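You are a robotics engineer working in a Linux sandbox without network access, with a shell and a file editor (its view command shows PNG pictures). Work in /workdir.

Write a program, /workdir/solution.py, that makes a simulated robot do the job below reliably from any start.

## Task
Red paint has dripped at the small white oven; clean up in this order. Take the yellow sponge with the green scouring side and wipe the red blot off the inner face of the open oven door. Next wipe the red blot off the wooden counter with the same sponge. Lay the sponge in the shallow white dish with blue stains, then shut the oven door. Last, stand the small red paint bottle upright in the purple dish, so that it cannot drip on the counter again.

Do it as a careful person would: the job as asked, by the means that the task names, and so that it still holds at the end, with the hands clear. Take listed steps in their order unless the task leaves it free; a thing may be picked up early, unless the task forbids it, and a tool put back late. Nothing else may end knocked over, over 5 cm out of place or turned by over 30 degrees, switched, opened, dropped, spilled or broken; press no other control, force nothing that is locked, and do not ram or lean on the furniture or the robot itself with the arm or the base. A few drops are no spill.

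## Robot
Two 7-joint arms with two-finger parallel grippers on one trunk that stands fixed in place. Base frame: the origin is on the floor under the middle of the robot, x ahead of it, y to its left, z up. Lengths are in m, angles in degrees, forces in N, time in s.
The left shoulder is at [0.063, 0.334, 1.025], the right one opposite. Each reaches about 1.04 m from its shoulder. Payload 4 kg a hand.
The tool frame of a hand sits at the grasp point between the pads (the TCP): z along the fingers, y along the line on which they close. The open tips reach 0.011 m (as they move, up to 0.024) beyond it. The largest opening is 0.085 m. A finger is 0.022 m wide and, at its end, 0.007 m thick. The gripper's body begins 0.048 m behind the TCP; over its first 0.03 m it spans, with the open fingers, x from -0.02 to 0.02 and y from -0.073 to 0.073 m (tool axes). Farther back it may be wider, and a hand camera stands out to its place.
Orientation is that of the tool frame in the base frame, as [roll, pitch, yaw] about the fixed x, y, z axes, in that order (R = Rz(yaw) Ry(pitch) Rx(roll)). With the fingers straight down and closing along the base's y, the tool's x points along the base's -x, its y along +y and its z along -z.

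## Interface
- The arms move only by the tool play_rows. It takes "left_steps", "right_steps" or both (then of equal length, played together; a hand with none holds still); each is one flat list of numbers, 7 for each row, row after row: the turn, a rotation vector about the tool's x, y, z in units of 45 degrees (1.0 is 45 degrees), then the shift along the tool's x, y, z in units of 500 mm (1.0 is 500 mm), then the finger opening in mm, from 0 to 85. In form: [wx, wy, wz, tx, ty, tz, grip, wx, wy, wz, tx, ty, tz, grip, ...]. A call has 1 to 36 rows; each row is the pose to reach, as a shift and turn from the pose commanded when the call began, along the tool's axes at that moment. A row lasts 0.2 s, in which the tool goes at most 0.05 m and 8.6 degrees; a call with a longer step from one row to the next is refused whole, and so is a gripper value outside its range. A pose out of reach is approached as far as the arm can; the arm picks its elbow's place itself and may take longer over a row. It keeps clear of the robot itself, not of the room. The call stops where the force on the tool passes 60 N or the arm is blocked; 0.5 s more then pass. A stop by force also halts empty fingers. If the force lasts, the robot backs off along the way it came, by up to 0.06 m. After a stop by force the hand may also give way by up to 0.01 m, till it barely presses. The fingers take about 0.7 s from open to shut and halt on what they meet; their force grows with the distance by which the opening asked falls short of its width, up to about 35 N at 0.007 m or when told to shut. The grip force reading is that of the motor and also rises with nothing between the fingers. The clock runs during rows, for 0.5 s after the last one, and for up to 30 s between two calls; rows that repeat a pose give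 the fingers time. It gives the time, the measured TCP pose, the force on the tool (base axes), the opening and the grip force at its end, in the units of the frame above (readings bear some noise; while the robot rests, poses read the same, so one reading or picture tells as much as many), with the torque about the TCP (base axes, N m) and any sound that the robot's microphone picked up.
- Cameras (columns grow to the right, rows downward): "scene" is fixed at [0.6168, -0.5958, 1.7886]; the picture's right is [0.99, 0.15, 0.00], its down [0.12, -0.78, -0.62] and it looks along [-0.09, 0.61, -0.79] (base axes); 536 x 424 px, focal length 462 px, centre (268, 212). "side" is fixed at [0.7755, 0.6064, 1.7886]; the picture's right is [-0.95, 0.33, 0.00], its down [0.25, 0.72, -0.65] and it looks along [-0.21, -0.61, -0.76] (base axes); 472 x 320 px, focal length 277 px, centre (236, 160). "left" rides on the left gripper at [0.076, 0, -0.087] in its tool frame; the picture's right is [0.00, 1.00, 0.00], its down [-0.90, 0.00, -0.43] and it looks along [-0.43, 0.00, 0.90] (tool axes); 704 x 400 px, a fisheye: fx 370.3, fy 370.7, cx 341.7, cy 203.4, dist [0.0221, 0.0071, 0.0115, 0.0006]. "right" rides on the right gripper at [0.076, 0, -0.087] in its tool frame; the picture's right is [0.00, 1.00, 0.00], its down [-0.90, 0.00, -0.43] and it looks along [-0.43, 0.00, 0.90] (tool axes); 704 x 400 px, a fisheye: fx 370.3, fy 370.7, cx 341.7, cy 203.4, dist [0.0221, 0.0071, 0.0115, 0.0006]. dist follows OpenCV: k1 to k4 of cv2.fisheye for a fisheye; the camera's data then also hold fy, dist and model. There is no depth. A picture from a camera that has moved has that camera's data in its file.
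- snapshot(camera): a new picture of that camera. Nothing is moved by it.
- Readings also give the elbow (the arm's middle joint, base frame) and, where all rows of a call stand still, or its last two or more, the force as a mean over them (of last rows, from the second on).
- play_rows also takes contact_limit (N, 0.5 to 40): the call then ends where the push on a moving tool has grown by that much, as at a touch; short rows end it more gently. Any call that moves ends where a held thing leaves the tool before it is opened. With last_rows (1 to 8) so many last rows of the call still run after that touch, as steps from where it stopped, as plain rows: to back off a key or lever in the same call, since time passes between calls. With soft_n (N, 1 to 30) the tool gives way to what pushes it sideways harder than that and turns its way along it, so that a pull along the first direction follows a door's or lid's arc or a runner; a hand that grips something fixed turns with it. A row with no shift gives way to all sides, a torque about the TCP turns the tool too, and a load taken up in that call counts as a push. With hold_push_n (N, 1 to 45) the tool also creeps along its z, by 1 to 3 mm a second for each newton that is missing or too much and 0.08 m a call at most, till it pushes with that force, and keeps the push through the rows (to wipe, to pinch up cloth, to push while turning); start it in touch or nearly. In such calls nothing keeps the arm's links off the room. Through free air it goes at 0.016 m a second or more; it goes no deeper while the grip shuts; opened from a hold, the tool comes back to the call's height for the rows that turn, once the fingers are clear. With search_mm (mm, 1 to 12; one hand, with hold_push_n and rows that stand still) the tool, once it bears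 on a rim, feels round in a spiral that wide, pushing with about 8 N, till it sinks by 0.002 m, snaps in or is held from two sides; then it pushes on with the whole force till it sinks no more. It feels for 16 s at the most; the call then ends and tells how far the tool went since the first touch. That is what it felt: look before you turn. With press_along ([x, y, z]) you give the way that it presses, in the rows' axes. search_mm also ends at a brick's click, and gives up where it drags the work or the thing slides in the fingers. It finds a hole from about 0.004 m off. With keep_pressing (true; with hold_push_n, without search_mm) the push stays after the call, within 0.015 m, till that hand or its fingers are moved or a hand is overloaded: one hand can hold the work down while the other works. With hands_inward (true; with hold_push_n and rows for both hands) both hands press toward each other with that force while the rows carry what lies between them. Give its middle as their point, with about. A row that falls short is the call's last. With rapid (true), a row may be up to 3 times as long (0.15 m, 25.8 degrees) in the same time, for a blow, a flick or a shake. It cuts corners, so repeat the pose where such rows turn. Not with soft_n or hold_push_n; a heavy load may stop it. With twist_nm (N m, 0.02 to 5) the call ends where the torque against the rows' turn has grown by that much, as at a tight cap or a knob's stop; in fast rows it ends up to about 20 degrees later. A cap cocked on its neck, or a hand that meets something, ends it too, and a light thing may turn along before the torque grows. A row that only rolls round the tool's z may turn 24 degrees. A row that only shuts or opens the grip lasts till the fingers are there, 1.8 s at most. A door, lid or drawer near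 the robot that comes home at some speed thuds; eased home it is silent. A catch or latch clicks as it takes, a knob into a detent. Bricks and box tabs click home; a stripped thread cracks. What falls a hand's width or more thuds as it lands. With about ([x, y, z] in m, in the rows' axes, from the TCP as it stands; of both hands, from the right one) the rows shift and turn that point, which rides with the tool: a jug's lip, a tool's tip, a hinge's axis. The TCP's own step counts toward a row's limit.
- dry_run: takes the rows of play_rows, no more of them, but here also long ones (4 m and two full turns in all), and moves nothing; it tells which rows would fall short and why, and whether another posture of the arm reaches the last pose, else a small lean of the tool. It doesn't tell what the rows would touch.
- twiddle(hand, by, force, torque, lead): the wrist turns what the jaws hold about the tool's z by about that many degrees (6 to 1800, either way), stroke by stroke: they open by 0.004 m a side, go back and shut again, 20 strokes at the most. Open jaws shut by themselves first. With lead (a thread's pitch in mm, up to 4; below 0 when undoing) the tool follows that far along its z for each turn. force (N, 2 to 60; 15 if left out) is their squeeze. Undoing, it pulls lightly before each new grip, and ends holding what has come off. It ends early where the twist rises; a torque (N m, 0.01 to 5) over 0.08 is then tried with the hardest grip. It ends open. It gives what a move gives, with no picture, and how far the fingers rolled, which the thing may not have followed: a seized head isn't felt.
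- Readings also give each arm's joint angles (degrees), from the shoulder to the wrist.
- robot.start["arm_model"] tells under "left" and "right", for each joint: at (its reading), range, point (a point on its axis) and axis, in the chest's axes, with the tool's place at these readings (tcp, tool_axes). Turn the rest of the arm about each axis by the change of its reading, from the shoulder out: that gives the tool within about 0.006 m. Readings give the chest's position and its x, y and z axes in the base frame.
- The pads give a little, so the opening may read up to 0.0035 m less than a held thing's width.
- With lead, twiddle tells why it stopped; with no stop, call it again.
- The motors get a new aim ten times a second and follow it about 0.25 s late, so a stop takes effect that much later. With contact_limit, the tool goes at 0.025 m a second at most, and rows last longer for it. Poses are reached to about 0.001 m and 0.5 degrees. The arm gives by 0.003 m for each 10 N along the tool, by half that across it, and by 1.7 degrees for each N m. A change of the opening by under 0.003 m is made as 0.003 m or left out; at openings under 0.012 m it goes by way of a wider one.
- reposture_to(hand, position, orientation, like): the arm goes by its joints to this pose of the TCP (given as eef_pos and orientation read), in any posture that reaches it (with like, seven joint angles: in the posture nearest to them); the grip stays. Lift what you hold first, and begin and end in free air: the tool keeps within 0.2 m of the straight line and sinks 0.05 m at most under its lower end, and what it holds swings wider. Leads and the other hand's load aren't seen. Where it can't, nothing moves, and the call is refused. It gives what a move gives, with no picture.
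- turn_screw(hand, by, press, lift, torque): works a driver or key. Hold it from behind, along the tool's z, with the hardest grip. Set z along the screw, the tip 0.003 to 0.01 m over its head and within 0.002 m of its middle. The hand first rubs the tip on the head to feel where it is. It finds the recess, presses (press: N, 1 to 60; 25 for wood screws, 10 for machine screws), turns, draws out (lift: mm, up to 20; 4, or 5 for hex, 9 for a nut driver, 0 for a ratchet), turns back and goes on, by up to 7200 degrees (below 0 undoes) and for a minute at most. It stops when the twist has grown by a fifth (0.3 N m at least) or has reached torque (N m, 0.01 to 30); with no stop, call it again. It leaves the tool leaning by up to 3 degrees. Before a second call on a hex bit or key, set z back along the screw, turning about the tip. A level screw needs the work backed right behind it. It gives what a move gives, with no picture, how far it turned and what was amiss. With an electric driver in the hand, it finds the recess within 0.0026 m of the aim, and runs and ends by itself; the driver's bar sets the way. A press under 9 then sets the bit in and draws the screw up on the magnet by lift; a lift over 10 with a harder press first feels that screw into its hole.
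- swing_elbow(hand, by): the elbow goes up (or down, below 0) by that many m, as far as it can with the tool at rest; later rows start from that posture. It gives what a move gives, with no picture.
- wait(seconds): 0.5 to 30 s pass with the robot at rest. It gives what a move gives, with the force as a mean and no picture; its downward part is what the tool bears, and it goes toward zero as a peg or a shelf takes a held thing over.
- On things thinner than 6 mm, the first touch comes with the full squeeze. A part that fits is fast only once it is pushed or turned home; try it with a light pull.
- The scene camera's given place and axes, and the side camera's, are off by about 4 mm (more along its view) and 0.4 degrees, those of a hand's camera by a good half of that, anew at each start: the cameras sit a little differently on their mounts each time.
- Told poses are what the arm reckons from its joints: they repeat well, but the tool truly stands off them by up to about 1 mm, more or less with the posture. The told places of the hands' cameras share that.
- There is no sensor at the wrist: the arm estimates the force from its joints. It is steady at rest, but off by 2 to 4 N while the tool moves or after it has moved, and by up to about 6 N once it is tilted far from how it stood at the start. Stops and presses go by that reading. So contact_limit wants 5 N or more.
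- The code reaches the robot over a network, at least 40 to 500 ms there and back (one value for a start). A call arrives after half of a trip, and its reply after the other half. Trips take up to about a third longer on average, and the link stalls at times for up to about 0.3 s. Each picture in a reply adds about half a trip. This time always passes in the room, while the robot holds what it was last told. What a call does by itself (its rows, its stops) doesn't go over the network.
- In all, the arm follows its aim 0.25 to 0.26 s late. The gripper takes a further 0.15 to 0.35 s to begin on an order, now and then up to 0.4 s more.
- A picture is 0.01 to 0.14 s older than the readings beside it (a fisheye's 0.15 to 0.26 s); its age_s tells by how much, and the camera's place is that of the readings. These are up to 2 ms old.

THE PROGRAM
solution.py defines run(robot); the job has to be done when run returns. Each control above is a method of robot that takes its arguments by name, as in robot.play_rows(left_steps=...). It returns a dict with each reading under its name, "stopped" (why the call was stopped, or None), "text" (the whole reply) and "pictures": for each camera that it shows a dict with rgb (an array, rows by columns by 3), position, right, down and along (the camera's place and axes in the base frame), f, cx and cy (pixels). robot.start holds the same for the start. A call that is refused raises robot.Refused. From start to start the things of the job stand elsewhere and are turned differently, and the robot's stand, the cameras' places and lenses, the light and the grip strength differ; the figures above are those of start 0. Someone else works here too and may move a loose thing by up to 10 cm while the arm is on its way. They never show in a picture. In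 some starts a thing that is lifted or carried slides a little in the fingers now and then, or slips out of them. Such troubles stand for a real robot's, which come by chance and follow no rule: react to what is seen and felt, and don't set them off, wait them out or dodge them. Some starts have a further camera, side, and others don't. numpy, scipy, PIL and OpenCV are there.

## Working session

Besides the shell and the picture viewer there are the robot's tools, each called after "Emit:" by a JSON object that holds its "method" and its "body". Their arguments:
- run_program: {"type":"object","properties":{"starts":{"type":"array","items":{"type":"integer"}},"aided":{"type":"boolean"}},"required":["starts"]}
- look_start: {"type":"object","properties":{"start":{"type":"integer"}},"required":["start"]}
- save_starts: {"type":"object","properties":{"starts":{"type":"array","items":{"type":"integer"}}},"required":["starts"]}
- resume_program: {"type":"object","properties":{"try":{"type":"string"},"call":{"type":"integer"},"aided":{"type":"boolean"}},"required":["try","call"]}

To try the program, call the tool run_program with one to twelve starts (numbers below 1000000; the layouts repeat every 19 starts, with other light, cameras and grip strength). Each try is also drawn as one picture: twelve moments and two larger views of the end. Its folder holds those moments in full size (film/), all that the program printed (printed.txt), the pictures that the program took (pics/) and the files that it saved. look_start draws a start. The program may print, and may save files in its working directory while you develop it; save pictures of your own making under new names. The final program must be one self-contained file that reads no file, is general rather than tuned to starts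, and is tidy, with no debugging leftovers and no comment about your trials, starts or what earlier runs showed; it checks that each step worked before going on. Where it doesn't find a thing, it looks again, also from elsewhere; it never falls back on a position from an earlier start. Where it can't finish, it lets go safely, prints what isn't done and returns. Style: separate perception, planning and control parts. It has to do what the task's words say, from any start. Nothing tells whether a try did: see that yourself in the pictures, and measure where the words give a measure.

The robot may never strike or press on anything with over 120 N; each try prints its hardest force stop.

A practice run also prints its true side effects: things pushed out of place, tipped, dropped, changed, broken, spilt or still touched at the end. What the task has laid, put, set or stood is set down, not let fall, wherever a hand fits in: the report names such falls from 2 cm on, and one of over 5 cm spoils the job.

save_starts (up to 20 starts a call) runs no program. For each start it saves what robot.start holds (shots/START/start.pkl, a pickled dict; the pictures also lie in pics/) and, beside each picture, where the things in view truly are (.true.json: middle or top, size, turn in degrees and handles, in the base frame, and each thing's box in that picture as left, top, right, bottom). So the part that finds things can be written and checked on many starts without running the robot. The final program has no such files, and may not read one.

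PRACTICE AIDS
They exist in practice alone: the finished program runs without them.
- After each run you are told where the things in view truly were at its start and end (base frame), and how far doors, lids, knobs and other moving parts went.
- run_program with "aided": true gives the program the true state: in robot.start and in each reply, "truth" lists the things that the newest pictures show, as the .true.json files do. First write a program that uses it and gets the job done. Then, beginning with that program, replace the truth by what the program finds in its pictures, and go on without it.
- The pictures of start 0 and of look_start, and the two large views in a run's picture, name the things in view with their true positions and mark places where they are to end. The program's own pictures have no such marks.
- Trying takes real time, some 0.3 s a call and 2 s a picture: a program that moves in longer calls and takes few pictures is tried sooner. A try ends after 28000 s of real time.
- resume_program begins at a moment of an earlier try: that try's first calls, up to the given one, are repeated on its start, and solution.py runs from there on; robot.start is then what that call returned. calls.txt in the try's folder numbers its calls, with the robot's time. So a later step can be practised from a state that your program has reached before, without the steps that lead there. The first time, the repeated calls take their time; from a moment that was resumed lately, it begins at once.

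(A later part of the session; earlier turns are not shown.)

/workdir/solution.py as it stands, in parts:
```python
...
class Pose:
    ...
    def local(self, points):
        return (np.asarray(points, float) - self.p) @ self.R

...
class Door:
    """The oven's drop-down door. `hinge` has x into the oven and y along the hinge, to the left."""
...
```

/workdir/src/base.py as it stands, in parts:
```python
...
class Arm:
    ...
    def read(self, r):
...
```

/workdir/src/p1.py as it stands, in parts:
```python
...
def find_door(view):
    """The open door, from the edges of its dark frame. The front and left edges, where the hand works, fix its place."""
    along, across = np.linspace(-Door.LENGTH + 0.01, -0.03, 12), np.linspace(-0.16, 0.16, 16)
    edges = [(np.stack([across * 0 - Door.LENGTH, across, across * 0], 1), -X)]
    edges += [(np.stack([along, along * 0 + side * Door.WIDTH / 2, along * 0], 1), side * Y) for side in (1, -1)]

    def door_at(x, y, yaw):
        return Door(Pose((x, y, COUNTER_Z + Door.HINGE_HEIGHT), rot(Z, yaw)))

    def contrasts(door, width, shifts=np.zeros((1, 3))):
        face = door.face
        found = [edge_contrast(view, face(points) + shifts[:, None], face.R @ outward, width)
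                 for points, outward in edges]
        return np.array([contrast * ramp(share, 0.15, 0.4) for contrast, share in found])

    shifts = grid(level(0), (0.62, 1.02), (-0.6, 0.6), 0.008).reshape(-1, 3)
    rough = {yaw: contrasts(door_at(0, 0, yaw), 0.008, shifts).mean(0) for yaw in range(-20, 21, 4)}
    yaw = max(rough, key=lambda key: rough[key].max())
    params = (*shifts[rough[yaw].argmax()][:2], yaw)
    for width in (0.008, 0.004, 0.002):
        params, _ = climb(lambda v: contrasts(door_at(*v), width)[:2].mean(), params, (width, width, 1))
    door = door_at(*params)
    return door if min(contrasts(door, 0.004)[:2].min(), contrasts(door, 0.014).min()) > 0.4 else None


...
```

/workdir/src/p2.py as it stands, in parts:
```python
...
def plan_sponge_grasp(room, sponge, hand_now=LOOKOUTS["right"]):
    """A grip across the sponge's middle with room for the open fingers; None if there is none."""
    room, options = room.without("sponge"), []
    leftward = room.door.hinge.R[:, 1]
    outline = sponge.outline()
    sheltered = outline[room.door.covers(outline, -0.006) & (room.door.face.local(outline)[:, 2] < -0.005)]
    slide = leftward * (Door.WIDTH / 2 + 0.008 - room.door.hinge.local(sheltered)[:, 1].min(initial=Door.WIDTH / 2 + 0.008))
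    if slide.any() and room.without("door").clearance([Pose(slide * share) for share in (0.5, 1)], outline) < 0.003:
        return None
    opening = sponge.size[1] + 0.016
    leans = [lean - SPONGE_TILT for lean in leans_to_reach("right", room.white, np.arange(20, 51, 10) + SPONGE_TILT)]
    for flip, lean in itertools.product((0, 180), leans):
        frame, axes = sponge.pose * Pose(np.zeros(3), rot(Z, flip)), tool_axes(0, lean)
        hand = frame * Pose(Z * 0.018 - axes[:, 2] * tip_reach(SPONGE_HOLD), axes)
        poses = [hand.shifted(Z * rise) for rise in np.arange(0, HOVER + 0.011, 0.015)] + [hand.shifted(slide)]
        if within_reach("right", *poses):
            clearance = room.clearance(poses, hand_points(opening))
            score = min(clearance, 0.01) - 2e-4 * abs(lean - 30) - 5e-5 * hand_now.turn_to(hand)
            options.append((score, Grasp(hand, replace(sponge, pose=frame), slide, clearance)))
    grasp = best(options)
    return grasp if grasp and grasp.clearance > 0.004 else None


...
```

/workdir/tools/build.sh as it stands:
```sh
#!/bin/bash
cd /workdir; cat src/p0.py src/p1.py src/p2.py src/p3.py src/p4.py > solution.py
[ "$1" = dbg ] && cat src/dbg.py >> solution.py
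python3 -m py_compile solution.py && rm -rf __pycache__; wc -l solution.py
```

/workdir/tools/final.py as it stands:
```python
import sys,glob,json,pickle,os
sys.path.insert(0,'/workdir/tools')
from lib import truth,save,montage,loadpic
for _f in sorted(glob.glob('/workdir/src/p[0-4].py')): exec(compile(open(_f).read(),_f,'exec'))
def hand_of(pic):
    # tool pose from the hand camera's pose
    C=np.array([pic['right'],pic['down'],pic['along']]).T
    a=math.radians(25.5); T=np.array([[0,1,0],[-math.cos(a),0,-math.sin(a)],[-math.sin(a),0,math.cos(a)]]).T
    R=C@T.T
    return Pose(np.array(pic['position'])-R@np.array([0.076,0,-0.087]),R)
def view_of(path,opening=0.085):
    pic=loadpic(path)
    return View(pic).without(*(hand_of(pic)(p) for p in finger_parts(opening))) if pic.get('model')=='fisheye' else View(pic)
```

```bash
cd /workdir; cat src/p4.py
```

```text
# ======================================================================================
# The job: each step looks, plans, acts and checks, and starts over after a mishap
# ======================================================================================

WIPING_PUSH = 3.5


def retried(step):
    """After a mishap, draw the hands back and run the step again, up to a limit."""
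    @functools.wraps(step)
    def run_step(job, *args):
        for _ in range(8):
            try:
                return step(job, *args)
            except Mishap as mishap:
                reason = str(mishap)
                print(f"Starting over: {reason}.")
                job.draw_back()
        raise Unfinished(reason)
    return run_step


class Job:
    def __init__(self, robot):
        self.robot = robot
        self.left, self.right = Arm(robot, "left"), Arm(robot, "right")
        self.fixed_cameras = [name for name in ("scene", "side") if name in robot.start["pictures"]]
        self.room = Room()
        self.blots = {}

    # ---- Getting about and looking ----

    def travel(self, arm, goal):
        arm.move(*plan_route(self.room, arm.pose, goal, arm.body), step=0.025 if arm.load else 0.035)

    def draw_back(self):
        for arm in (self.left, self.right):
            if arm.pose.p[2] < COUNTER_Z + 0.11:
                with contextlib.suppress(Mishap):
                    arm.move(arm.pose.shifted(Z * HOVER) if arm.load else arm.pose * Pose(-Z * 0.07), step=0.02)

    def look(self, arm):
        """A view from a hand. It also tells how the hand's load sits now."""
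        view = arm.look()
        if not arm.load:
            return view
        held = refit_held(view, arm.pose, arm.held)
        arm.load = replace(held, pose=arm.pose.inverse() * held.pose)
        return view.without(held.outline())

    def glance(self):
        """Let the idle left hand see whether a thing near the work has been moved."""
        room, view = self.room, self.left.look().without(self.right.pose(self.right.body))
        room.bottle = self.see_bottle(view) or room.bottle
        room.white, room.purple = (dish if still_there(view, dish) else find_dish(view, dish.height) or dish
                                   for dish in room.dishes)

    def views(self, arm, point, height):
        """Views of a place: from above it, then from the other cameras, then from higher up and from its sides."""
        def from_above(rise, sideways):
            back = 0.125 if arm.load else 0.06
            self.travel(arm, plan_vantage(self.room, arm.side, arm.body, point + Y * sideways, height + rise, back))
            return self.look(arm)

        yield from_above(0, 0)
        yield (self.left if arm is self.right else self.right).look()
        for camera in self.fixed_cameras:
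            yield View(self.robot.snapshot(camera=camera)["pictures"][camera])
        for sideways in (0, 0.12, -0.12):
            yield from_above(0.03 if arm.load else 0.1, sideways)

    def search(self, what, find, arm, point, height):
        for view in self.views(arm, np.asarray(point, float), height):
            found = find(view)
            if found:
                return found
        raise Unfinished(f"{what} is nowhere to be seen")

    def locate(self, what, find, arm, point, height):
        """Search for a thing; if it is not where it was, go there and look again."""
        for _ in range(3):
            thing = self.search(what, find, arm, point, height)
            if flat_distance(thing.middle, point) < 0.04:
                break
            point = thing.middle
        return thing

    def see_sponge(self, view):
        return find_sponge(view, self.room.door, self.room.dishes)

    def see_bottle(self, view):
        return find_bottle(view, self.room.door, self.room.dishes)

    def see_door_blot(self, view):
        door = self.room.door
        return find_blot(view, door.face, lambda points: door.covers(points, 0.012))

    def see_counter_blot(self, view):
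        room = self.room

        def on_counter(points):
            x, y, _ = np.moveaxis(room.door.hinge.local(points), -1, 0)
            return (x > -Door.LENGTH - 0.02) & (x < 0.03) & (y > Door.WIDTH / 2)

        return find_blot(view.without(room.bottle.outline(), room.purple.outline()), level(COUNTER_Z), on_counter)

    @retried
    def survey(self):
        room = self.room
        for arm in (self.left, self.right):
            arm.unfold(LOOKOUTS[arm.side])
        seen = {arm: arm.look() for arm in (self.left, self.right)}

        def sight(what, find, arm):
            return find(seen[arm]) or self.search(what, find, arm, LOOKOUTS[arm.side].p + X * 0.1, 0.25)

        room.door = sight("the open oven door", find_door, self.right)
        room.clutter = find_clutter(seen[self.left], room.door)
        room.white = sight("the white dish", lambda view: find_dish(view, Dish.WHITE_HEIGHT), self.right)
        room.purple = sight("the purple dish", lambda view: find_dish(view, Dish.PURPLE_HEIGHT), self.left)
        room.bottle = sight("the paint bottle", self.see_bottle, self.left)
        room.sponge = sight("the sponge", self.see_sponge, self.right)
        self.blots["door"] = sight("the blot on the door", self.see_door_blot, self.right)
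        self.blots["counter"] = sight("the blot on the counter", self.see_counter_blot, self.right)
        self.travel(self.left, LOOKOUTS["left"])

    # ---- The sponge ----

    def fetch_sponge(self):
        """Get the sponge into the right hand, unless it is there."""
        arm, room = self.right, self.room
        for _ in range(12):
            if arm.load:
                return
            arm.opening = WIDE
            room.sponge = self.locate("the sponge", self.see_sponge, arm,
                                      room.sponge.middle if room.sponge else arm.pose.p, 0.16)
            grasp = plan_sponge_grasp(room, room.sponge)
            if grasp:
                self.grip_sponge(grasp)
            else:
                self.drag_sponge()
        raise Unfinished("the sponge cannot be gripped")

    def drag_sponge(self):
        arm, room = self.right, self.room
        drag = plan_drag(room, room.sponge, self.blots.values()) or plan_drag(room, room.sponge, ())
        if not drag:
            raise Unfinished("the sponge is out of the fingers' reach")
        hand, shift = drag
        arm.opening = SHUT
        self.travel(arm, hand.shifted(Z * HOVER))
        arm.move(hand, step=0.01)
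        arm.move(hand.shifted(shift), step=0.005)
        arm.move(arm.pose.shifted(Z * HOVER), step=0.02)
        room.sponge = replace(room.sponge, pose=room.sponge.pose.shifted(shift))

    def grip_sponge(self, grasp):
        arm, room = self.right, self.room
        arm.opening = grasp.thing.size[1] + SPONGE_OPEN - Sponge.FLAT[1]
        self.travel(arm, grasp.hand.shifted(Z * HOVER))
        sponge = self.see_sponge(arm.look())
        fresh = sponge and plan_sponge_grasp(room, sponge, arm.pose)
        room.sponge = sponge or room.sponge
        if not fresh or not fresh.hand.is_near(grasp.hand, 0.015, 20):
            return
        arm.move(fresh.hand.shifted(Z * 0.035))
        if arm.feel(fresh.hand, 8):
            raise Mishap("the fingers met something beside the sponge")
        if not arm.take(fresh.thing, fresh.thing.size[1] * SPONGE_HOLD / Sponge.FLAT[1]):
            arm.release(SPONGE_OPEN)
            raise Mishap("the fingers missed the sponge")
        room.sponge = None
        free = arm.pose.shifted(fresh.slide + Z * 0.003)
        arm.move(free, free.shifted(Z * 0.03), step=0.01)
        self.look(arm)

    @retried
    def inspect(self, blot, places):
        """The red marks on a grid of places round a blot."""
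        self.fetch_sponge()
        arm = self.right
        middle = np.linalg.norm(places - blot.pose.p, axis=-1) < blot.radius + 0.015
        for pose in plan_inspections(self.room, blot.pose, arm.load):
            self.travel(arm, pose)
            view = self.look(arm)
            if not self.room.door.covers(blot.pose.p):
                self.glance()
            others = [thing.outline() for thing in (self.room.bottle, *self.room.dishes)]
            marks, seen = red_marks(view.without(*others), places)
            if seen[middle].mean() > 0.9:
                return marks
        raise Mishap("the place of the blot is hidden")

    @retried
    def scrub(self, spot, lead):
        self.fetch_sponge()
        arm, normal = self.right, spot.R[:, 2]
        strokes = plan_strokes(self.room, spot, arm.load, lead)
        if not strokes:
            raise Unfinished("the blot is out of reach")
        self.travel(arm, strokes[0].shifted(normal * 0.025))
        if not arm.feel(strokes[0].shifted(-normal * 0.02), 6):
            raise Mishap("the sponge did not meet the surface")
        depth = normal * ((arm.pose.p - strokes[0].p) @ normal - 0.001)
        arm.rub([pose.shifted(depth) for pose in strokes], WIPING_PUSH, -normal)
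        arm.move(strokes[0].shifted(normal * 0.04), step=0.02)

    def wipe(self, name):
        """Rub a blot, and then what is left of it with other parts of the sponge, until no paint shows there."""
        blot, door = self.blots[name], self.room.door
        places = grid(blot.pose, (-0.07, 0.07), (-0.085, 0.085), 0.0005)
        on_surface = door.covers(places, 0.012) if name == "door" else ~door.covers(places, -0.04)
        apart = np.linalg.norm(places - blot.pose.p, axis=-1) > blot.radius + 0.012
        marks = self.inspect(blot, places)
        old_marks = grow(marks & apart, 8)
        spot = blot.pose
        for lead in (0, 0.03, -0.025) * 3:
            self.scrub(spot, lead)
            paint = self.inspect(blot, places) & on_surface & ~old_marks
            if paint.sum() < 3:
                break
            spot = Pose(places[paint].mean(0), spot.R)
        else:
            if paint.sum() > 0.1 * (marks & ~apart).sum():
                raise Unfinished(f"paint is left on the {name}")
            print(f"A speck of paint stays on the {name}.")
        del self.blots[name]

    def put_aside(self, arm):
        """Set the hand's load on a bare place of the counter."""
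        opening = arm.gap + 0.03
        hand = plan_aside(self.room, arm.side, arm.pose, arm.load, opening)
        if not hand:
            raise Unfinished("there is no place to set down what the hand holds")
        self.travel(arm, hand.shifted(Z * 0.025))
        arm.feel(hand.shifted(-Z * 0.02), 5)
        self.let_go(arm, opening)

    def let_go(self, arm, opening):
        """Open the fingers, note where the thing now is, and draw the hand back along the fingers."""
        setattr(self.room, "sponge" if isinstance(arm.load, Sponge) else "bottle", arm.held)
        arm.release(opening)
        arm.move(arm.pose * Pose(-Z * 0.08), step=0.015)

    def locate_dish(self, arm, name):
        """Make sure that a dish is where it was, or find it anew; tells whether it has stayed."""
        dish = getattr(self.room, name)
        if still_there(self.look(arm), dish):
            return True
        found = self.search(f"the {name} dish", lambda view: find_dish(view, dish.height), arm, dish.centre, 0.17)
        setattr(self.room, name, found)
        return flat_distance(found.centre, dish.centre) < 0.012

    def set_down(self, arm, name, opening):
        """Lower the hand's load into the middle of a dish until it touches, and let go there."""
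        def setting():
            floor = getattr(self.room, name).centre + Z * Dish.FLOOR
            pose = plan_setting(self.room, arm.side, arm.pose, arm.load, floor, opening)
            if not pose:
                self.put_aside(arm)
                raise Mishap(f"the {name} dish is out of reach with this grip")
            return pose

        self.travel(arm, setting().shifted(Z * (getattr(self.room, name).height + 0.018)))
        if not self.locate_dish(arm, name):
            raise Mishap(f"the {name} dish has been moved")
        hand = setting()
        self.travel(arm, hand.shifted(Z * 0.022))
        if not arm.feel(hand.shifted(-Z * 0.02), 5) or arm.pose.p[2] > hand.p[2] + 0.02:
            raise Mishap(f"no touch on the floor of the {name} dish")
        self.let_go(arm, opening)

    @retried
    def lay_sponge(self):
        self.fetch_sponge()
        arm, room = self.right, self.room
        self.set_down(arm, "white", SPONGE_OPEN - 0.006)
        room.sponge = self.locate("the sponge", self.see_sponge, arm, room.white.centre, 0.16)
        self.locate_dish(arm, "white")
        if flat_distance(room.sponge.middle, room.white.centre) > 0.02:
            raise Mishap("the sponge does not lie in the middle of the white dish")

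    # ---- The door ----

    @retried
    def shut_door(self):
        """Lift the door by its corner with the fingertips, follow its arc, and press it home."""
        arm, door = self.right, self.room.door
        inward = door.hinge.R[:, 0]
        arm.opening = SHUT
        arc = [door_push(door, angle) for angle in np.linspace(Door.OPEN + 6, 10, 27)]
        self.travel(arm, arc[0].shifted(Z * 0.1 - inward * 0.05))
        arm.move(arc[0].shifted(-inward * 0.05), step=0.025)
        arm.move(*arc, step=0.013)
        clicked = arm.clicked
        for force in (10, 25, 40):
            arm.feel(door_push(door, -4), force)
            clicked = clicked or arm.clicked
            if clicked:
                break
        home = clicked or (door_push(door, 0).p - arm.pose.p) @ inward < 0.006
        arm.move(arm.pose.shifted(-inward * 0.12), step=0.02)
        arm.opening = WIDE
        arm.move(LOOKOUTS["right"])
        open_door = find_door(arm.look())
        if not home or (open_door and flat_distance(open_door.hinge.p, door.hinge.p) < 0.03):
            raise Mishap("the oven door is not shut")
        self.room.door = replace(door, angle=0.0)

    # ---- The bottle ----

    def fetch_bottle(self):
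        """Get the bottle into the left hand, unless it is there."""
        arm, room = self.left, self.room
        for _ in range(8):
            if arm.load:
                return
            arm.opening = BOTTLE_OPEN
            room.bottle = self.locate("the paint bottle", self.see_bottle, arm,
                                      room.bottle.middle if room.bottle else arm.pose.p, 0.19)
            grasp = plan_bottle_grasp(room, room.bottle)
            if not grasp:
                break
            self.grip_bottle(grasp)
        raise Unfinished("the paint bottle cannot be gripped")

    def grip_bottle(self, grasp):
        arm, room, planned = self.left, self.room, grasp.thing
        self.travel(arm, grasp.hand * Pose(-Z * 0.075))
        view = arm.look()
        bottle = self.see_bottle(view) or (planned if bottle_shows(view, planned) else None)
        room.bottle = bottle or room.bottle
        if not bottle or not bottle.pose.is_near(planned.pose, 0.01, 15):
            return
        hand = bottle.pose * planned.pose.inverse() * grasp.hand
        arm.move(hand * Pose(-Z * 0.04), step=0.02)
        if arm.feel(hand, 10):
            raise Mishap("the fingers met something beside the paint bottle")
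        if not arm.take(bottle, BOTTLE_HOLD):
            arm.release(BOTTLE_OPEN)
            raise Mishap("the fingers missed the paint bottle")
        room.bottle = None
        arm.move(arm.pose.shifted(Z * 0.02), step=0.01)
        self.look(arm)

    @retried
    def stand_bottle(self):
        self.fetch_bottle()
        arm, room = self.left, self.room
        self.set_down(arm, "purple", BOTTLE_OPEN)
        room.bottle = self.locate("the paint bottle", self.see_bottle, arm, room.purple.centre, 0.19)
        self.locate_dish(arm, "purple")
        if not room.bottle.upright or flat_distance(room.bottle.middle, room.purple.centre) > 0.025:
            raise Mishap("the paint bottle does not stand in the purple dish")

    # ---- The end ----

    def clear_hands(self):
        """Set down whatever is still held, and take both hands up and away."""
        for arm in (self.left, self.right):
            with contextlib.suppress(Mishap, Unfinished, self.robot.Refused):
                if arm.load:
                    self.put_aside(arm)
                self.travel(arm, LOOKOUTS[arm.side])


def run(robot):
    job = Job(robot)
    steps = [("look over the counter", job.survey),
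             ("wipe the oven door", lambda: job.wipe("door")),
             ("wipe the counter", lambda: job.wipe("counter")),
             ("lay the sponge in the white dish", job.lay_sponge),
             ("shut the oven door", job.shut_door),
             ("stand the paint bottle in the purple dish", job.stand_bottle)]
    for index, (name, step) in enumerate(steps):
        try:
            step()
        except (Unfinished, robot.Refused) as reason:
            print(f"Stopped: {reason}. Not done: {'; '.join(name for name, _ in steps[index:])}.")
            break
        print(f"Done: {name}.")
    job.clear_hands()
```

```bash
cd /workdir; python3 - <<'E'
import re
p='src/p1.py'; s=open(p).read()
s=s.replace('''    """The open door, from the edges of its dark frame. The front and left edges, where the hand works, fix its place."""''','''    """The open door, from the edges of its dark frame. The front and left ones, where the hand works, fix its place."""''')
open(p,'w').write(s)
p='src/p2.py'; s=open(p).read()
s=s.replace('''    slide = leftward * (Door.WIDTH / 2 + 0.008 - room.door.hinge.local(sheltered)[:, 1].min(initial=Door.WIDTH / 2 + 0.008))
''','''    beside_door = Door.WIDTH / 2 + 0.008
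    slide = leftward * (beside_door - room.door.hinge.local(sheltered)[:, 1].min(initial=beside_door))
''')
open(p,'w').write(s)
E
tools/build.sh; awk 'length>120{print FILENAME": "FNR": "$0}' solution.py; tail -20 solution.py; grep -n "open(\|pickle\|DBG\|truth" solution.py
```

```text
1470 solution.py
                    self.put_aside(arm)
                self.travel(arm, LOOKOUTS[arm.side])


def run(robot):
    job = Job(robot)
    steps = [("look over the counter", job.survey),
             ("wipe the oven door", lambda: job.wipe("door")),
             ("wipe the counter", lambda: job.wipe("counter")),
             ("lay the sponge in the white dish", job.lay_sponge),
             ("shut the oven door", job.shut_door),
             ("stand the paint bottle in the purple dish", job.stand_bottle)]
    for index, (name, step) in enumerate(steps):
        try:
            step()
        except (Unfinished, robot.Refused) as reason:
            print(f"Stopped: {reason}. Not done: {'; '.join(name for name, _ in steps[index:])}.")
            break
        print(f"Done: {name}.")
    job.clear_hands()
```

Emit:
{"method": "run_program", "body": {"starts": [114,115,116,117,118,119,120,121,122,123]}}

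```text
start 114: the program ran to its end; ended at 227 s after 80 calls; force stops 0; side effects: none; picture: runs/028_start114/film.png
truly, at the start (base frame, m): sponge middle [0.606, -0.131, 0.916]; mixing dish middle [0.77, -0.05, 0.91], turned 0.0 degrees; clay oven door middle [0.667, -0.311, 0.938], turned to 82.7 degrees (shut 0.0, open 88.0); separated paint bottle middle [0.746, 0.166, 0.949], turned 158.0 degrees; bead sorting dish middle [0.697, 0.279, 0.918], turned -10.0 degrees
truly, at the end (base frame, m): sponge middle [0.767, -0.049, 0.924]; mixing dish middle [0.769, -0.05, 0.91], turned 0.0 degrees; clay oven door middle [0.787, -0.311, 1.043], turned to -0.0 degrees (shut 0.0, open 88.0); separated paint bottle middle [0.699, 0.276, 0.953], turned 156.0 degrees; bead sorting dish middle [0.697, 0.279, 0.918], turned -10.0 degrees; sealed bead barrel middle [0.61, 0.41, 0.95], turned 0.0 degrees; lump of clay middle [0.579, 0.528, 0.914]; bead tumbler start key middle [0.85, 0.27, 1.012], slid to -0.0 (shut 0.0, open 0.003); lump of clay middle [0.672, 0.527, 0.916]; clay star middle [0.924, -0.324, 1.169], turned 40.0 degrees; bead tumbler front roller middle [0.846, 0.38, 0.94], turned to 0.0 degrees (shut 0.0, open 360.0); clay star middle [0.925, -0.373, 1.169], turned 0.0 degrees; clay oven temperature dial middle [0.773, -0.532, 1.092], turned to 0.0 degrees (shut 0.0, open 270.0); bead tumbler middle [0.88, 0.343, 0.955], turned -90.0 degrees; baking tile middle [0.95, -0.35, 1.163], turned 0.0 degrees
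truly, parts that move: clay oven door turns from 0 (shut) to 88 (open) degrees: 82.7 at the start, -0 to 82.7 on the way, -0 at the end; bead tumbler start key slides from 0 (shut) to 3 (open) mm: -0 at the start, -0 to -0 on the way, -0 at the end; bead tumbler front roller turns from 0 (shut) to 360 (open) degrees: 0 at the start, 0 to 0 on the way, 0 at the end; clay oven temperature dial turns from 0 (shut) to 270 (open) degrees: 0 at the start, 0 to 0 on the way, 0 at the end; clay scale tare button slides from 0 (shut) to 2 (open) mm: -0 at the start, -0 to -0 on the way, -0 at the end; clay oven timer dial turns from 0 (shut) to 270 (open) degrees: -0 at the start, -0 to -0 on the way, -0 at the end; bead tumbler rear roller turns from 0 (shut) to 360 (open) degrees: 0 at the start, 0 to 0 on the way, 0 at the end; paint shaker start key slides from 0 (shut) to 3 (open) mm: -0 at the start, -0 to -0 on the way, -0 at the end
Done: look over the counter.
Done: wipe the oven door.
Done: wipe the counter.
Done: lay the sponge in the white dish.
Done: shut the oven door.
Done: stand the paint bottle in the purple dish.

start 115: the program ran to its end; ended at 223 s after 82 calls; force stops 0; side effects: none; picture: runs/028_start115/film.png
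truly, at the start (base frame, m): sponge middle [0.581, -0.093, 0.916]; mixing dish middle [0.74, -0.011, 0.91], turned -179.0 degrees; clay oven door middle [0.667, -0.311, 0.938], turned to 82.7 degrees (shut 0.0, open 88.0); separated paint bottle middle [0.624, 0.177, 0.949], turned -125.0 degrees; bead sorting dish middle [0.735, 0.217, 0.918], turned 89.0 degrees
truly, at the end (base frame, m): sponge middle [0.738, -0.008, 0.924]; mixing dish middle [0.74, -0.011, 0.91], turned -179.0 degrees; clay oven door middle [0.787, -0.311, 1.043], turned to -0.0 degrees (shut 0.0, open 88.0); separated paint bottle middle [0.735, 0.22, 0.953], turned -124.0 degrees; bead sorting dish middle [0.735, 0.217, 0.918], turned 89.0 degrees; sealed bead barrel middle [0.61, 0.41, 0.95], turned 0.0 degrees; lump of clay middle [0.579, 0.528, 0.914]; bead tumbler start key middle [0.85, 0.27, 1.012], slid to -0.0 (shut 0.0, open 0.003); lump of clay middle [0.672, 0.527, 0.916]; clay star middle [0.924, -0.324, 1.169], turned 40.0 degrees; bead tumbler front roller middle [0.846, 0.38, 0.94], turned to 0.0 degrees (shut 0.0, open 360.0); clay star middle [0.925, -0.373, 1.169], turned 0.0 degrees; clay oven temperature dial middle [0.773, -0.532, 1.092], turned to 0.0 degrees (shut 0.0, open 270.0); bead tumbler middle [0.88, 0.343, 0.955], turned -90.0 degrees; baking tile middle [0.95, -0.35, 1.163], turned 0.0 degrees
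truly, parts that move: clay oven door turns from 0 (shut) to 88 (open) degrees: 82.7 at the start, -0 to 82.7 on the way, -0 at the end; bead tumbler start key slides from 0 (shut) to 3 (open) mm: -0 at the start, -0 to -0 on the way, -0 at the end; bead tumbler front roller turns from 0 (shut) to 360 (open) degrees: 0 at the start, 0 to 0 on the way, 0 at the end; clay oven temperature dial turns from 0 (shut) to 270 (open) degrees: 0 at the start, 0 to 0 on the way, 0 at the end; clay scale tare button slides from 0 (shut) to 2 (open) mm: -0 at the start, -0 to -0 on the way, -0 at the end; gift bows drawer slides from 0 (shut) to 350 (open) mm: 0 at the start, 0 to 0 on the way, 0 at the end; clay oven timer dial turns from 0 (shut) to 270 (open) degrees: -0 at the start, -0 to -0 on the way, -0 at the end; bead tumbler rear roller turns from 0 (shut) to 360 (open) degrees: 0 at the start, 0 to 0 on the way, 0 at the end
Done: look over the counter.
Done: wipe the oven door.
Done: wipe the counter.
Done: lay the sponge in the white dish.
Done: shut the oven door.
Done: stand the paint bottle in the purple dish.

start 116: the program ran to its end; ended at 243 s after 89 calls; force stops 0; side effects: none; picture: runs/028_start116/film.png
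truly, at the start (base frame, m): sponge middle [0.616, -0.045, 0.916]; mixing dish middle [0.77, 0.0, 0.91], turned 0.0 degrees; clay oven door middle [0.667, -0.261, 0.938], turned to 82.7 degrees (shut 0.0, open 88.0); separated paint bottle middle [0.626, 0.368, 0.949], turned -14.0 degrees; bead sorting dish middle [0.714, 0.22, 0.918], turned 108.0 degrees
truly, at the end (base frame, m): sponge middle [0.766, 0.001, 0.924]; mixing dish middle [0.767, 0.0, 0.91], turned -1.0 degrees; clay oven door middle [0.787, -0.261, 1.043], turned to -0.0 degrees (shut 0.0, open 88.0); separated paint bottle middle [0.713, 0.22, 0.953], turned -13.0 degrees; bead sorting dish middle [0.714, 0.22, 0.918], turned 107.0 degrees; sealed bead barrel middle [0.61, 0.46, 0.95], turned 0.0 degrees; bead tumbler start key middle [0.85, 0.32, 1.012], slid to -0.0 (shut 0.0, open 0.003); lump of clay middle [0.579, 0.578, 0.914]; clay star middle [0.924, -0.274, 1.169], turned 40.0 degrees; clay oven temperature dial middle [0.773, -0.482, 1.092], turned to 0.0 degrees (shut 0.0, open 270.0); lump of clay middle [0.672, 0.577, 0.916]; clay star middle [0.925, -0.323, 1.169], turned 0.0 degrees; bead tumbler front roller middle [0.846, 0.43, 0.94], turned to 0.0 degrees (shut 0.0, open 360.0); baking tile middle [0.95, -0.3, 1.163], turned 0.0 degrees; bead tumbler middle [0.88, 0.393, 0.955], turned -90.0 degrees; clay oven timer dial middle [0.773, -0.482, 0.994], turned to -0.0 degrees (shut 0.0, open 270.0)
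truly, parts that move: clay oven door turns from 0 (shut) to 88 (open) degrees: 82.7 at the start, -0 to 82.7 on the way, -0 at the end; bead tumbler start key slides from 0 (shut) to 3 (open) mm: -0 at the start, -0 to -0 on the way, -0 at the end; bead tumbler front roller turns from 0 (shut) to 360 (open) degrees: 0 at the start, 0 to 0 on the way, 0 at the end; clay oven temperature dial turns from 0 (shut) to 270 (open) degrees: 0 at the start, 0 to 0 on the way, 0 at the end; clay oven timer dial turns from 0 (shut) to 270 (open) degrees: -0 at the start, -0 to -0 on the way, -0 at the end; clay scale tare button slides from 0 (shut) to 2 (open) mm: -0 at the start, -0 to -0 on the way, -0 at the end; bead tumbler rear roller turns from 0 (shut) to 360 (open) degrees: 0 at the start, 0 to 0 on the way, 0 at the end; paint shaker start key slides from 0 (shut) to 3 (open) mm: -0 at the start, -0 to -0 on the way, -0 at the end
Done: look over the counter.
Done: wipe the oven door.
Done: wipe the counter.
Done: lay the sponge in the white dish.
Done: shut the oven door.
Done: stand the paint bottle in the purple dish.

start 117: the program ran to its end; ended at 250 s after 89 calls; force stops 0; side effects: none; picture: runs/028_start117/film.png
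truly, at the start (base frame, m): sponge middle [0.588, -0.041, 0.916]; mixing dish middle [0.77, 0.0, 0.91], turned 0.0 degrees; clay oven door middle [0.667, -0.261, 0.938], turned to 82.7 degrees (shut 0.0, open 88.0); separated paint bottle middle [0.733, 0.481, 0.949], turned -60.0 degrees; bead sorting dish middle [0.744, 0.188, 0.918], turned 95.0 degrees
truly, at the end (base frame, m): sponge middle [0.767, 0.002, 0.924]; mixing dish middle [0.767, 0.0, 0.91], turned 0.0 degrees; clay oven door middle [0.787, -0.261, 1.043], turned to -0.0 degrees (shut 0.0, open 88.0); separated paint bottle middle [0.743, 0.19, 0.953], turned -60.0 degrees; bead sorting dish middle [0.744, 0.188, 0.918], turned 95.0 degrees; sealed bead barrel middle [0.61, 0.46, 0.95], turned 0.0 degrees; bead tumbler start key middle [0.85, 0.32, 1.012], slid to -0.0 (shut 0.0, open 0.003); lump of clay middle [0.579, 0.578, 0.914]; clay star middle [0.924, -0.274, 1.169], turned 40.0 degrees; clay oven temperature dial middle [0.773, -0.482, 1.092], turned to 0.0 degrees (shut 0.0, open 270.0); lump of clay middle [0.672, 0.577, 0.916]; clay star middle [0.925, -0.323, 1.169], turned 0.0 degrees; bead tumbler front roller middle [0.846, 0.43, 0.94], turned to 0.0 degrees (shut 0.0, open 360.0); baking tile middle [0.95, -0.3, 1.163], turned 0.0 degrees; bead tumbler middle [0.88, 0.393, 0.955], turned -90.0 degrees; clay oven timer dial middle [0.773, -0.482, 0.994], turned to -0.0 degrees (shut 0.0, open 270.0)
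truly, parts that move: clay oven door turns from 0 (shut) to 88 (open) degrees: 82.7 at the start, -0 to 82.7 on the way, -0 at the end; bead tumbler start key slides from 0 (shut) to 3 (open) mm: -0 at the start, -0 to -0 on the way, -0 at the end; bead tumbler front roller turns from 0 (shut) to 360 (open) degrees: 0 at the start, 0 to 0 on the way, 0 at the end; clay oven temperature dial turns from 0 (shut) to 270 (open) degrees: 0 at the start, 0 to 0 on the way, 0 at the end; clay oven timer dial turns from 0 (shut) to 270 (open) degrees: -0 at the start, -0 to -0 on the way, -0 at the end; clay scale tare button slides from 0 (shut) to 2 (open) mm: -0 at the start, -0 to -0 on the way, -0 at the end; bead tumbler rear roller turns from 0 (shut) to 360 (open) degrees: 0 at the start, 0 to 0 on the way, 0 at the end; paint shaker start key slides from 0 (shut) to 3 (open) mm: -0 at the start, -0 to -0 on the way, -0 at the end
Done: look over the counter.
Done: wipe the oven door.
Done: wipe the counter.
Done: lay the sponge in the white dish.
Done: shut the oven door.
Done: stand the paint bottle in the purple dish.

start 118: the program ran to its end; ended at 177 s after 74 calls; force stops 0; side effects: none; picture: runs/028_start118/film.png
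truly, at the start (base frame, m): sponge middle [0.547, -0.084, 0.916]; mixing dish middle [0.742, -0.035, 0.91], turned -90.0 degrees; clay oven door middle [0.667, -0.311, 0.938], turned to 82.7 degrees (shut 0.0, open 88.0); separated paint bottle middle [0.617, 0.171, 0.949], turned 107.0 degrees; bead sorting dish middle [0.73, 0.24, 0.918], turned 0.0 degrees
truly, at the end (base frame, m): sponge middle [0.744, -0.039, 0.923]; mixing dish middle [0.743, -0.035, 0.91], turned -90.0 degrees; clay oven door middle [0.787, -0.311, 1.043], turned to -0.0 degrees (shut 0.0, open 88.0); separated paint bottle middle [0.732, 0.245, 0.953], turned 106.0 degrees; bead sorting dish middle [0.73, 0.24, 0.918], turned 0.0 degrees; sealed bead barrel middle [0.61, 0.41, 0.95], turned 0.0 degrees; lump of clay middle [0.579, 0.528, 0.914]; bead tumbler start key middle [0.85, 0.27, 1.012], slid to -0.0 (shut 0.0, open 0.003); lump of clay middle [0.672, 0.527, 0.916]; clay star middle [0.924, -0.324, 1.169], turned 40.0 degrees; bead tumbler front roller middle [0.846, 0.38, 0.94], turned to 0.0 degrees (shut 0.0, open 360.0); clay star middle [0.925, -0.373, 1.169], turned 0.0 degrees; clay oven temperature dial middle [0.773, -0.532, 1.092], turned to 0.0 degrees (shut 0.0, open 270.0); bead tumbler middle [0.88, 0.343, 0.955], turned -90.0 degrees; baking tile middle [0.95, -0.35, 1.163], turned 0.0 degrees
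truly, parts that move: clay oven door turns from 0 (shut) to 88 (open) degrees: 82.7 at the start, -0 to 82.7 on the way, -0 at the end; bead tumbler start key slides from 0 (shut) to 3 (open) mm: -0 at the start, -0 to -0 on the way, -0 at the end; bead tumbler front roller turns from 0 (shut) to 360 (open) degrees: 0 at the start, 0 to 0 on the way, 0 at the end; clay oven temperature dial turns from 0 (shut) to 270 (open) degrees: 0 at the start, 0 to 0 on the way, 0 at the end; clay scale tare button slides from 0 (shut) to 2 (open) mm: -0 at the start, -0 to -0 on the way, -0 at the end; gift bows drawer slides from 0 (shut) to 350 (open) mm: 0 at the start, 0 to 0 on the way, 0 at the end; clay oven timer dial turns from 0 (shut) to 270 (open) degrees: -0 at the start, -0 to -0 on the way, -0 at the end; bead tumbler rear roller turns from 0 (shut) to 360 (open) degrees: 0 at the start, 0 to 0 on the way, 0 at the end
Done: look over the counter.
Done: wipe the oven door.
Done: wipe the counter.
Done: lay the sponge in the white dish.
Done: shut the oven door.
Done: stand the paint bottle in the purple dish.

start 119: the program ran to its end; ended at 246 s after 91 calls; force stops 0; side effects: none; picture: runs/028_start119/film.png
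truly, at the start (base frame, m): sponge middle [0.634, -0.088, 0.916]; mixing dish middle [0.77, -0.05, 0.91], turned 0.0 degrees; clay oven door middle [0.667, -0.311, 0.938], turned to 82.7 degrees (shut 0.0, open 88.0); separated paint bottle middle [0.727, 0.308, 0.949], turned -12.0 degrees; bead sorting dish middle [0.751, 0.1, 0.918], turned 83.0 degrees
truly, at the end (base frame, m): sponge middle [0.769, -0.05, 0.924]; mixing dish middle [0.77, -0.05, 0.91], turned 0.0 degrees; clay oven door middle [0.787, -0.311, 1.043], turned to -0.0 degrees (shut 0.0, open 88.0); separated paint bottle middle [0.751, 0.1, 0.953], turned -13.0 degrees; bead sorting dish middle [0.751, 0.1, 0.918], turned 83.0 degrees; sealed bead barrel middle [0.61, 0.41, 0.95], turned 0.0 degrees; lump of clay middle [0.579, 0.528, 0.914]; bead tumbler start key middle [0.85, 0.27, 1.012], slid to -0.0 (shut 0.0, open 0.003); lump of clay middle [0.672, 0.527, 0.916]; clay star middle [0.924, -0.324, 1.169], turned 40.0 degrees; bead tumbler front roller middle [0.846, 0.38, 0.94], turned to 0.0 degrees (shut 0.0, open 360.0); clay star middle [0.925, -0.373, 1.169], turned 0.0 degrees; clay oven temperature dial middle [0.773, -0.532, 1.092], turned to 0.0 degrees (shut 0.0, open 270.0); bead tumbler middle [0.88, 0.343, 0.955], turned -90.0 degrees; baking tile middle [0.95, -0.35, 1.163], turned 0.0 degrees
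truly, parts that move: clay oven door turns from 0 (shut) to 88 (open) degrees: 82.7 at the start, -0 to 82.7 on the way, -0 at the end; bead tumbler start key slides from 0 (shut) to 3 (open) mm: -0 at the start, -0 to -0 on the way, -0 at the end; bead tumbler front roller turns from 0 (shut) to 360 (open) degrees: 0 at the start, 0 to 0 on the way, 0 at the end; clay oven temperature dial turns from 0 (shut) to 270 (open) degrees: 0 at the start, 0 to 0 on the way, 0 at the end; clay scale tare button slides from 0 (shut) to 2 (open) mm: -0 at the start, -0 to -0 on the way, -0 at the end; clay oven timer dial turns from 0 (shut) to 270 (open) degrees: -0 at the start, -0 to -0 on the way, -0 at the end; bead tumbler rear roller turns from 0 (shut) to 360 (open) degrees: 0 at the start, 0 to 0 on the way, 0 at the end; paint shaker start key slides from 0 (shut) to 3 (open) mm: -0 at the start, -0 to -0 on the way, -0 at the end
Done: look over the counter.
Done: wipe the oven door.
Done: wipe the counter.
Done: lay the sponge in the white dish.
Done: shut the oven door.
Done: stand the paint bottle in the purple dish.

start 120: the program ran to its end; ended at 209 s after 74 calls; force stops 0; side effects: none; picture: runs/028_start120/film.png
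truly, at the start (base frame, m): sponge middle [0.638, -0.073, 0.916]; mixing dish middle [0.77, -0.05, 0.91], turned 0.0 degrees; clay oven door middle [0.667, -0.311, 0.938], turned to 82.7 degrees (shut 0.0, open 88.0); separated paint bottle middle [0.695, 0.093, 0.949], turned -128.0 degrees; bead sorting dish middle [0.688, 0.225, 0.918], turned -93.0 degrees
truly, at the end (base frame, m): sponge middle [0.771, -0.048, 0.924]; mixing dish middle [0.77, -0.05, 0.91], turned 0.0 degrees; clay oven door middle [0.787, -0.311, 1.043], turned to -0.0 degrees (shut 0.0, open 88.0); separated paint bottle middle [0.689, 0.224, 0.953], turned -128.0 degrees; bead sorting dish middle [0.688, 0.225, 0.918], turned -93.0 degrees; sealed bead barrel middle [0.61, 0.41, 0.95], turned 0.0 degrees; lump of clay middle [0.579, 0.528, 0.914]; bead tumbler start key middle [0.85, 0.27, 1.012], slid to -0.0 (shut 0.0, open 0.003); lump of clay middle [0.672, 0.527, 0.916]; clay star middle [0.924, -0.324, 1.169], turned 40.0 degrees; bead tumbler front roller middle [0.846, 0.38, 0.94], turned to 0.0 degrees (shut 0.0, open 360.0); clay star middle [0.925, -0.373, 1.169], turned 0.0 degrees; bead tumbler middle [0.88, 0.343, 0.955], turned -90.0 degrees; clay oven temperature dial middle [0.773, -0.532, 1.092], turned to -0.0 degrees (shut 0.0, open 270.0); baking tile middle [0.95, -0.35, 1.163], turned 0.0 degrees
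truly, parts that move: clay oven door turns from 0 (shut) to 88 (open) degrees: 82.7 at the start, -0 to 82.7 on the way, -0 at the end; bead tumbler start key slides from 0 (shut) to 3 (open) mm: -0 at the start, -0 to -0 on the way, -0 at the end; bead tumbler front roller turns from 0 (shut) to 360 (open) degrees: 0 at the start, 0 to 0 on the way, 0 at the end; clay oven temperature dial turns from 0 (shut) to 270 (open) degrees: -0 at the start, -0 to -0 on the way, -0 at the end; clay scale tare button slides from 0 (shut) to 2 (open) mm: -0 at the start, -0 to -0 on the way, -0 at the end; clay oven timer dial turns from 0 (shut) to 270 (open) degrees: -0 at the start, -0 to -0 on the way, -0 at the end; bead tumbler rear roller turns from 0 (shut) to 360 (open) degrees: 0 at the start, 0 to 0 on the way, 0 at the end; paint shaker start key slides from 0 (shut) to 3 (open) mm: -0 at the start, -0 to -0 on the way, -0 at the end
Done: look over the counter.
Done: wipe the oven door.
Done: wipe the counter.
Done: lay the sponge in the white dish.
Done: shut the oven door.
Done: stand the paint bottle in the purple dish.

start 121: the program ran to its end; ended at 217 s after 83 calls; force stops 0; side effects: none; picture: runs/028_start121/film.png
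truly, at the start (base frame, m): sponge middle [0.645, -0.093, 0.916]; mixing dish middle [0.77, -0.05, 0.91], turned 0.0 degrees; clay oven door middle [0.667, -0.311, 0.938], turned to 82.7 degrees (shut 0.0, open 88.0); separated paint bottle middle [0.601, 0.303, 0.949], turned -8.0 degrees; bead sorting dish middle [0.715, 0.237, 0.918], turned 72.0 degrees
truly, at the end (base frame, m): sponge middle [0.768, -0.052, 0.924]; mixing dish middle [0.769, -0.05, 0.91], turned 0.0 degrees; clay oven door middle [0.787, -0.311, 1.043], turned to -0.0 degrees (shut 0.0, open 88.0); separated paint bottle middle [0.715, 0.235, 0.953], turned -8.0 degrees; bead sorting dish middle [0.715, 0.237, 0.918], turned 72.0 degrees; sealed bead barrel middle [0.61, 0.41, 0.95], turned 0.0 degrees; lump of clay middle [0.579, 0.528, 0.914]; bead tumbler start key middle [0.85, 0.27, 1.012], slid to -0.0 (shut 0.0, open 0.003); lump of clay middle [0.672, 0.527, 0.916]; clay star middle [0.924, -0.324, 1.169], turned 40.0 degrees; bead tumbler front roller middle [0.846, 0.38, 0.94], turned to 0.0 degrees (shut 0.0, open 360.0); clay star middle [0.925, -0.373, 1.169], turned 0.0 degrees; clay oven temperature dial middle [0.773, -0.532, 1.092], turned to 0.0 degrees (shut 0.0, open 270.0); bead tumbler middle [0.88, 0.343, 0.955], turned -90.0 degrees; baking tile middle [0.95, -0.35, 1.163], turned 0.0 degrees
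truly, parts that move: clay oven door turns from 0 (shut) to 88 (open) degrees: 82.7 at the start, -0 to 82.7 on the way, -0 at the end; bead tumbler start key slides from 0 (shut) to 3 (open) mm: -0 at the start, -0 to -0 on the way, -0 at the end; bead tumbler front roller turns from 0 (shut) to 360 (open) degrees: 0 at the start, 0 to 0 on the way, 0 at the end; clay oven temperature dial turns from 0 (shut) to 270 (open) degrees: 0 at the start, 0 to 0 on the way, 0 at the end; clay scale tare button slides from 0 (shut) to 2 (open) mm: -0 at the start, -0 to -0 on the way, -0 at the end; clay oven timer dial turns from 0 (shut) to 270 (open) degrees: -0 at the start, -0 to -0 on the way, -0 at the end; bead tumbler rear roller turns from 0 (shut) to 360 (open) degrees: 0 at the start, 0 to 0 on the way, 0 at the end; paint shaker start key slides from 0 (shut) to 3 (open) mm: -0 at the start, -0 to -0 on the way, -0 at the end
Done: look over the counter.
Done: wipe the oven door.
Done: wipe the counter.
Done: lay the sponge in the white dish.
Done: shut the oven door.
Done: stand the paint bottle in the purple dish.

start 122: the program ran to its end; ended at 244 s after 91 calls; force stops 0; side effects: none; picture: runs/028_start122/film.png
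truly, at the start (base frame, m): sponge middle [0.564, -0.165, 0.916]; mixing dish middle [0.77, -0.1, 0.91], turned 0.0 degrees; clay oven door middle [0.667, -0.361, 0.938], turned to 82.7 degrees (shut 0.0, open 88.0); separated paint bottle middle [0.527, 0.232, 0.949], turned -172.0 degrees; bead sorting dish middle [0.694, 0.106, 0.918], turned -178.0 degrees
truly, at the end (base frame, m): sponge middle [0.77, -0.1, 0.924]; mixing dish middle [0.77, -0.1, 0.91], turned 0.0 degrees; clay oven door middle [0.787, -0.361, 1.043], turned to -0.0 degrees (shut 0.0, open 88.0); separated paint bottle middle [0.695, 0.108, 0.953], turned -175.0 degrees; bead sorting dish middle [0.694, 0.106, 0.918], turned -178.0 degrees; sealed bead barrel middle [0.61, 0.36, 0.95], turned 0.0 degrees; lump of clay middle [0.579, 0.478, 0.914]; lump of clay middle [0.672, 0.477, 0.916]; bead tumbler start key middle [0.85, 0.22, 1.012], slid to -0.0 (shut 0.0, open 0.003); bead tumbler front roller middle [0.846, 0.33, 0.94], turned to 0.0 degrees (shut 0.0, open 360.0); clay star middle [0.924, -0.374, 1.169], turned 40.0 degrees; separated paint bottle middle [0.6, 0.67, 0.949], turned -90.0 degrees
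truly, parts that move: clay oven door turns from 0 (shut) to 88 (open) degrees: 82.7 at the start, -0 to 82.7 on the way, -0 at the end; bead tumbler start key slides from 0 (shut) to 3 (open) mm: -0 at the start, -0 to -0 on the way, -0 at the end; bead tumbler front roller turns from 0 (shut) to 360 (open) degrees: 0 at the start, 0 to 0 on the way, 0 at the end; clay scale tare button slides from 0 (shut) to 2 (open) mm: -0 at the start, -0 to -0 on the way, -0 at the end; gift bows drawer slides from 0 (shut) to 350 (open) mm: 0 at the start, 0 to 0 on the way, 0 at the end; clay oven temperature dial turns from 0 (shut) to 270 (open) degrees: 0 at the start, 0 to 0 on the way, 0 at the end; clay oven timer dial turns from 0 (shut) to 270 (open) degrees: -0 at the start, -0 to -0 on the way, -0 at the end; bead tumbler rear roller turns from 0 (shut) to 360 (open) degrees: 0 at the start, 0 to 0 on the way, 0 at the end
Done: look over the counter.
Done: wipe the oven door.
Done: wipe the counter.
Done: lay the sponge in the white dish.
Done: shut the oven door.
Done: stand the paint bottle in the purple dish.

start 123: the program ran to its end; ended at 207 s after 80 calls; force stops 0; side effects: none; picture: runs/028_start123/film.png
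truly, at the start (base frame, m): sponge middle [0.556, -0.114, 0.916]; mixing dish middle [0.746, -0.051, 0.91], turned 87.0 degrees; clay oven door middle [0.667, -0.311, 0.938], turned to 82.7 degrees (shut 0.0, open 88.0); separated paint bottle middle [0.54, 0.224, 0.949], turned 118.0 degrees; bead sorting dish middle [0.692, 0.192, 0.918], turned 158.0 degrees
truly, at the end (base frame, m): sponge middle [0.743, -0.053, 0.923]; mixing dish middle [0.744, -0.051, 0.91], turned 88.0 degrees; clay oven door middle [0.787, -0.311, 1.043], turned to -0.0 degrees (shut 0.0, open 88.0); separated paint bottle middle [0.69, 0.194, 0.953], turned 119.0 degrees; bead sorting dish middle [0.692, 0.192, 0.918], turned 157.0 degrees; sealed bead barrel middle [0.61, 0.41, 0.95], turned 0.0 degrees; lump of clay middle [0.579, 0.528, 0.914]; bead tumbler start key middle [0.85, 0.27, 1.012], slid to -0.0 (shut 0.0, open 0.003); lump of clay middle [0.672, 0.527, 0.916]; clay star middle [0.924, -0.324, 1.169], turned 40.0 degrees; bead tumbler front roller middle [0.846, 0.38, 0.94], turned to 0.0 degrees (shut 0.0, open 360.0); clay star middle [0.925, -0.373, 1.169], turned 0.0 degrees; clay oven temperature dial middle [0.773, -0.532, 1.092], turned to -0.0 degrees (shut 0.0, open 270.0); bead tumbler middle [0.88, 0.343, 0.955], turned -90.0 degrees; baking tile middle [0.95, -0.35, 1.163], turned 0.0 degrees
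truly, parts that move: clay oven door turns from 0 (shut) to 88 (open) degrees: 82.7 at the start, -0 to 82.7 on the way, -0 at the end; bead tumbler start key slides from 0 (shut) to 3 (open) mm: -0 at the start, -0 to -0 on the way, -0 at the end; bead tumbler front roller turns from 0 (shut) to 360 (open) degrees: 0 at the start, 0 to 0 on the way, 0 at the end; clay oven temperature dial turns from 0 (shut) to 270 (open) degrees: -0 at the start, -0 to -0 on the way, -0 at the end; clay scale tare button slides from 0 (shut) to 2 (open) mm: -0 at the start, -0 to -0 on the way, -0 at the end; gift bows drawer slides from 0 (shut) to 350 (open) mm: 0 at the start, 0 to 0 on the way, 0 at the end; clay oven timer dial turns from 0 (shut) to 270 (open) degrees: -0 at the start, -0 to -0 on the way, -0 at the end; bead tumbler rear roller turns from 0 (shut) to 360 (open) degrees: 0 at the start, 0 to 0 on the way, 0 at the end
Done: look over the counter.
Done: wipe the oven door.
Done: wipe the counter.
Done: lay the sponge in the white dish.
Done: shut the oven door.
Done: stand the paint bottle in the purple dish.
```

```bash
cd /workdir; cat tools/crops.py; ls runs/028_start114 runs/028_start114/pics runs/028_start114/film
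```

```text
"""crops.py out run blot_x blot_y blot_z: rectified views of the blot region in all right-hand pictures that look at it from the inspection side"""
from final import *
import sys, json
out, d = sys.argv[1:3]; c = np.array(list(map(float, sys.argv[3:6])))
tiles = []
for f in sorted(glob.glob(d + '/pics/*_right.png')):
    v = view_of(f)
    if not (abs(abs(v.position[1] - c[1]) - 0.125) < 0.012 and abs(v.position[0] - c[0]) < 0.08): continue
    P = grid(Pose(c, rot(Y, 7.3) if c[2] > 0.92 else None), (-0.06, 0.06), (-0.06, 0.08), 0.0005)
    im = (v.sample(v.rgb, P)[::-1, ::-1, ::-1] * 255).astype(np.uint8).copy()
    if c[2] > 0.92: im = np.clip(im * 2.5, 0, 255).astype(np.uint8)
    cv2.putText(im, os.path.basename(f)[:3], (3, 14), 0, 0.5, (0, 255, 255), 1)
    tiles.append(im)
while len(tiles) % 5: tiles.append(tiles[0] * 0)
cv2.imwrite(out, np.vstack([np.hstack(tiles[i:i + 5]) for i in range(0, len(tiles), 5)]))
runs/028_start114:
calls.txt
film
film.png
pics
printed.txt
solution.py

runs/028_start114/film:
00_0s.png
01_18s.png
02_37s.png
03_48s.png
04_70s.png
05_87s.png
06_108s.png
07_124s.png
08_148s.png
09_170s.png
10_204s.png
11_227s.png

runs/028_start114/pics:
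000_left.json
000_left.png
000_right.json
000_right.png
000_scene.json
000_scene.png
000_side.json
000_side.png
005_left.json
005_left.png
006_right.json
006_right.png
010_right.json
010_right.png
019_right.json
019_right.png
022_right.json
022_right.png
028_right.json
028_right.png
031_right.json
031_right.png
045_right.json
045_right.png
048_right.json
048_right.png
049_left.json
049_left.png
063_right.json
063_right.png
064_left.json
064_left.png
066_right.json
066_right.png
073_right.json
073_right.png
074_right.json
074_right.png
083_right.json
083_right.png
086_left.json
086_left.png
088_left.json
088_left.png
094_left.json
094_left.png
096_left.json
096_left.png
103_left.json
103_left.png
104_left.json
104_left.png
```

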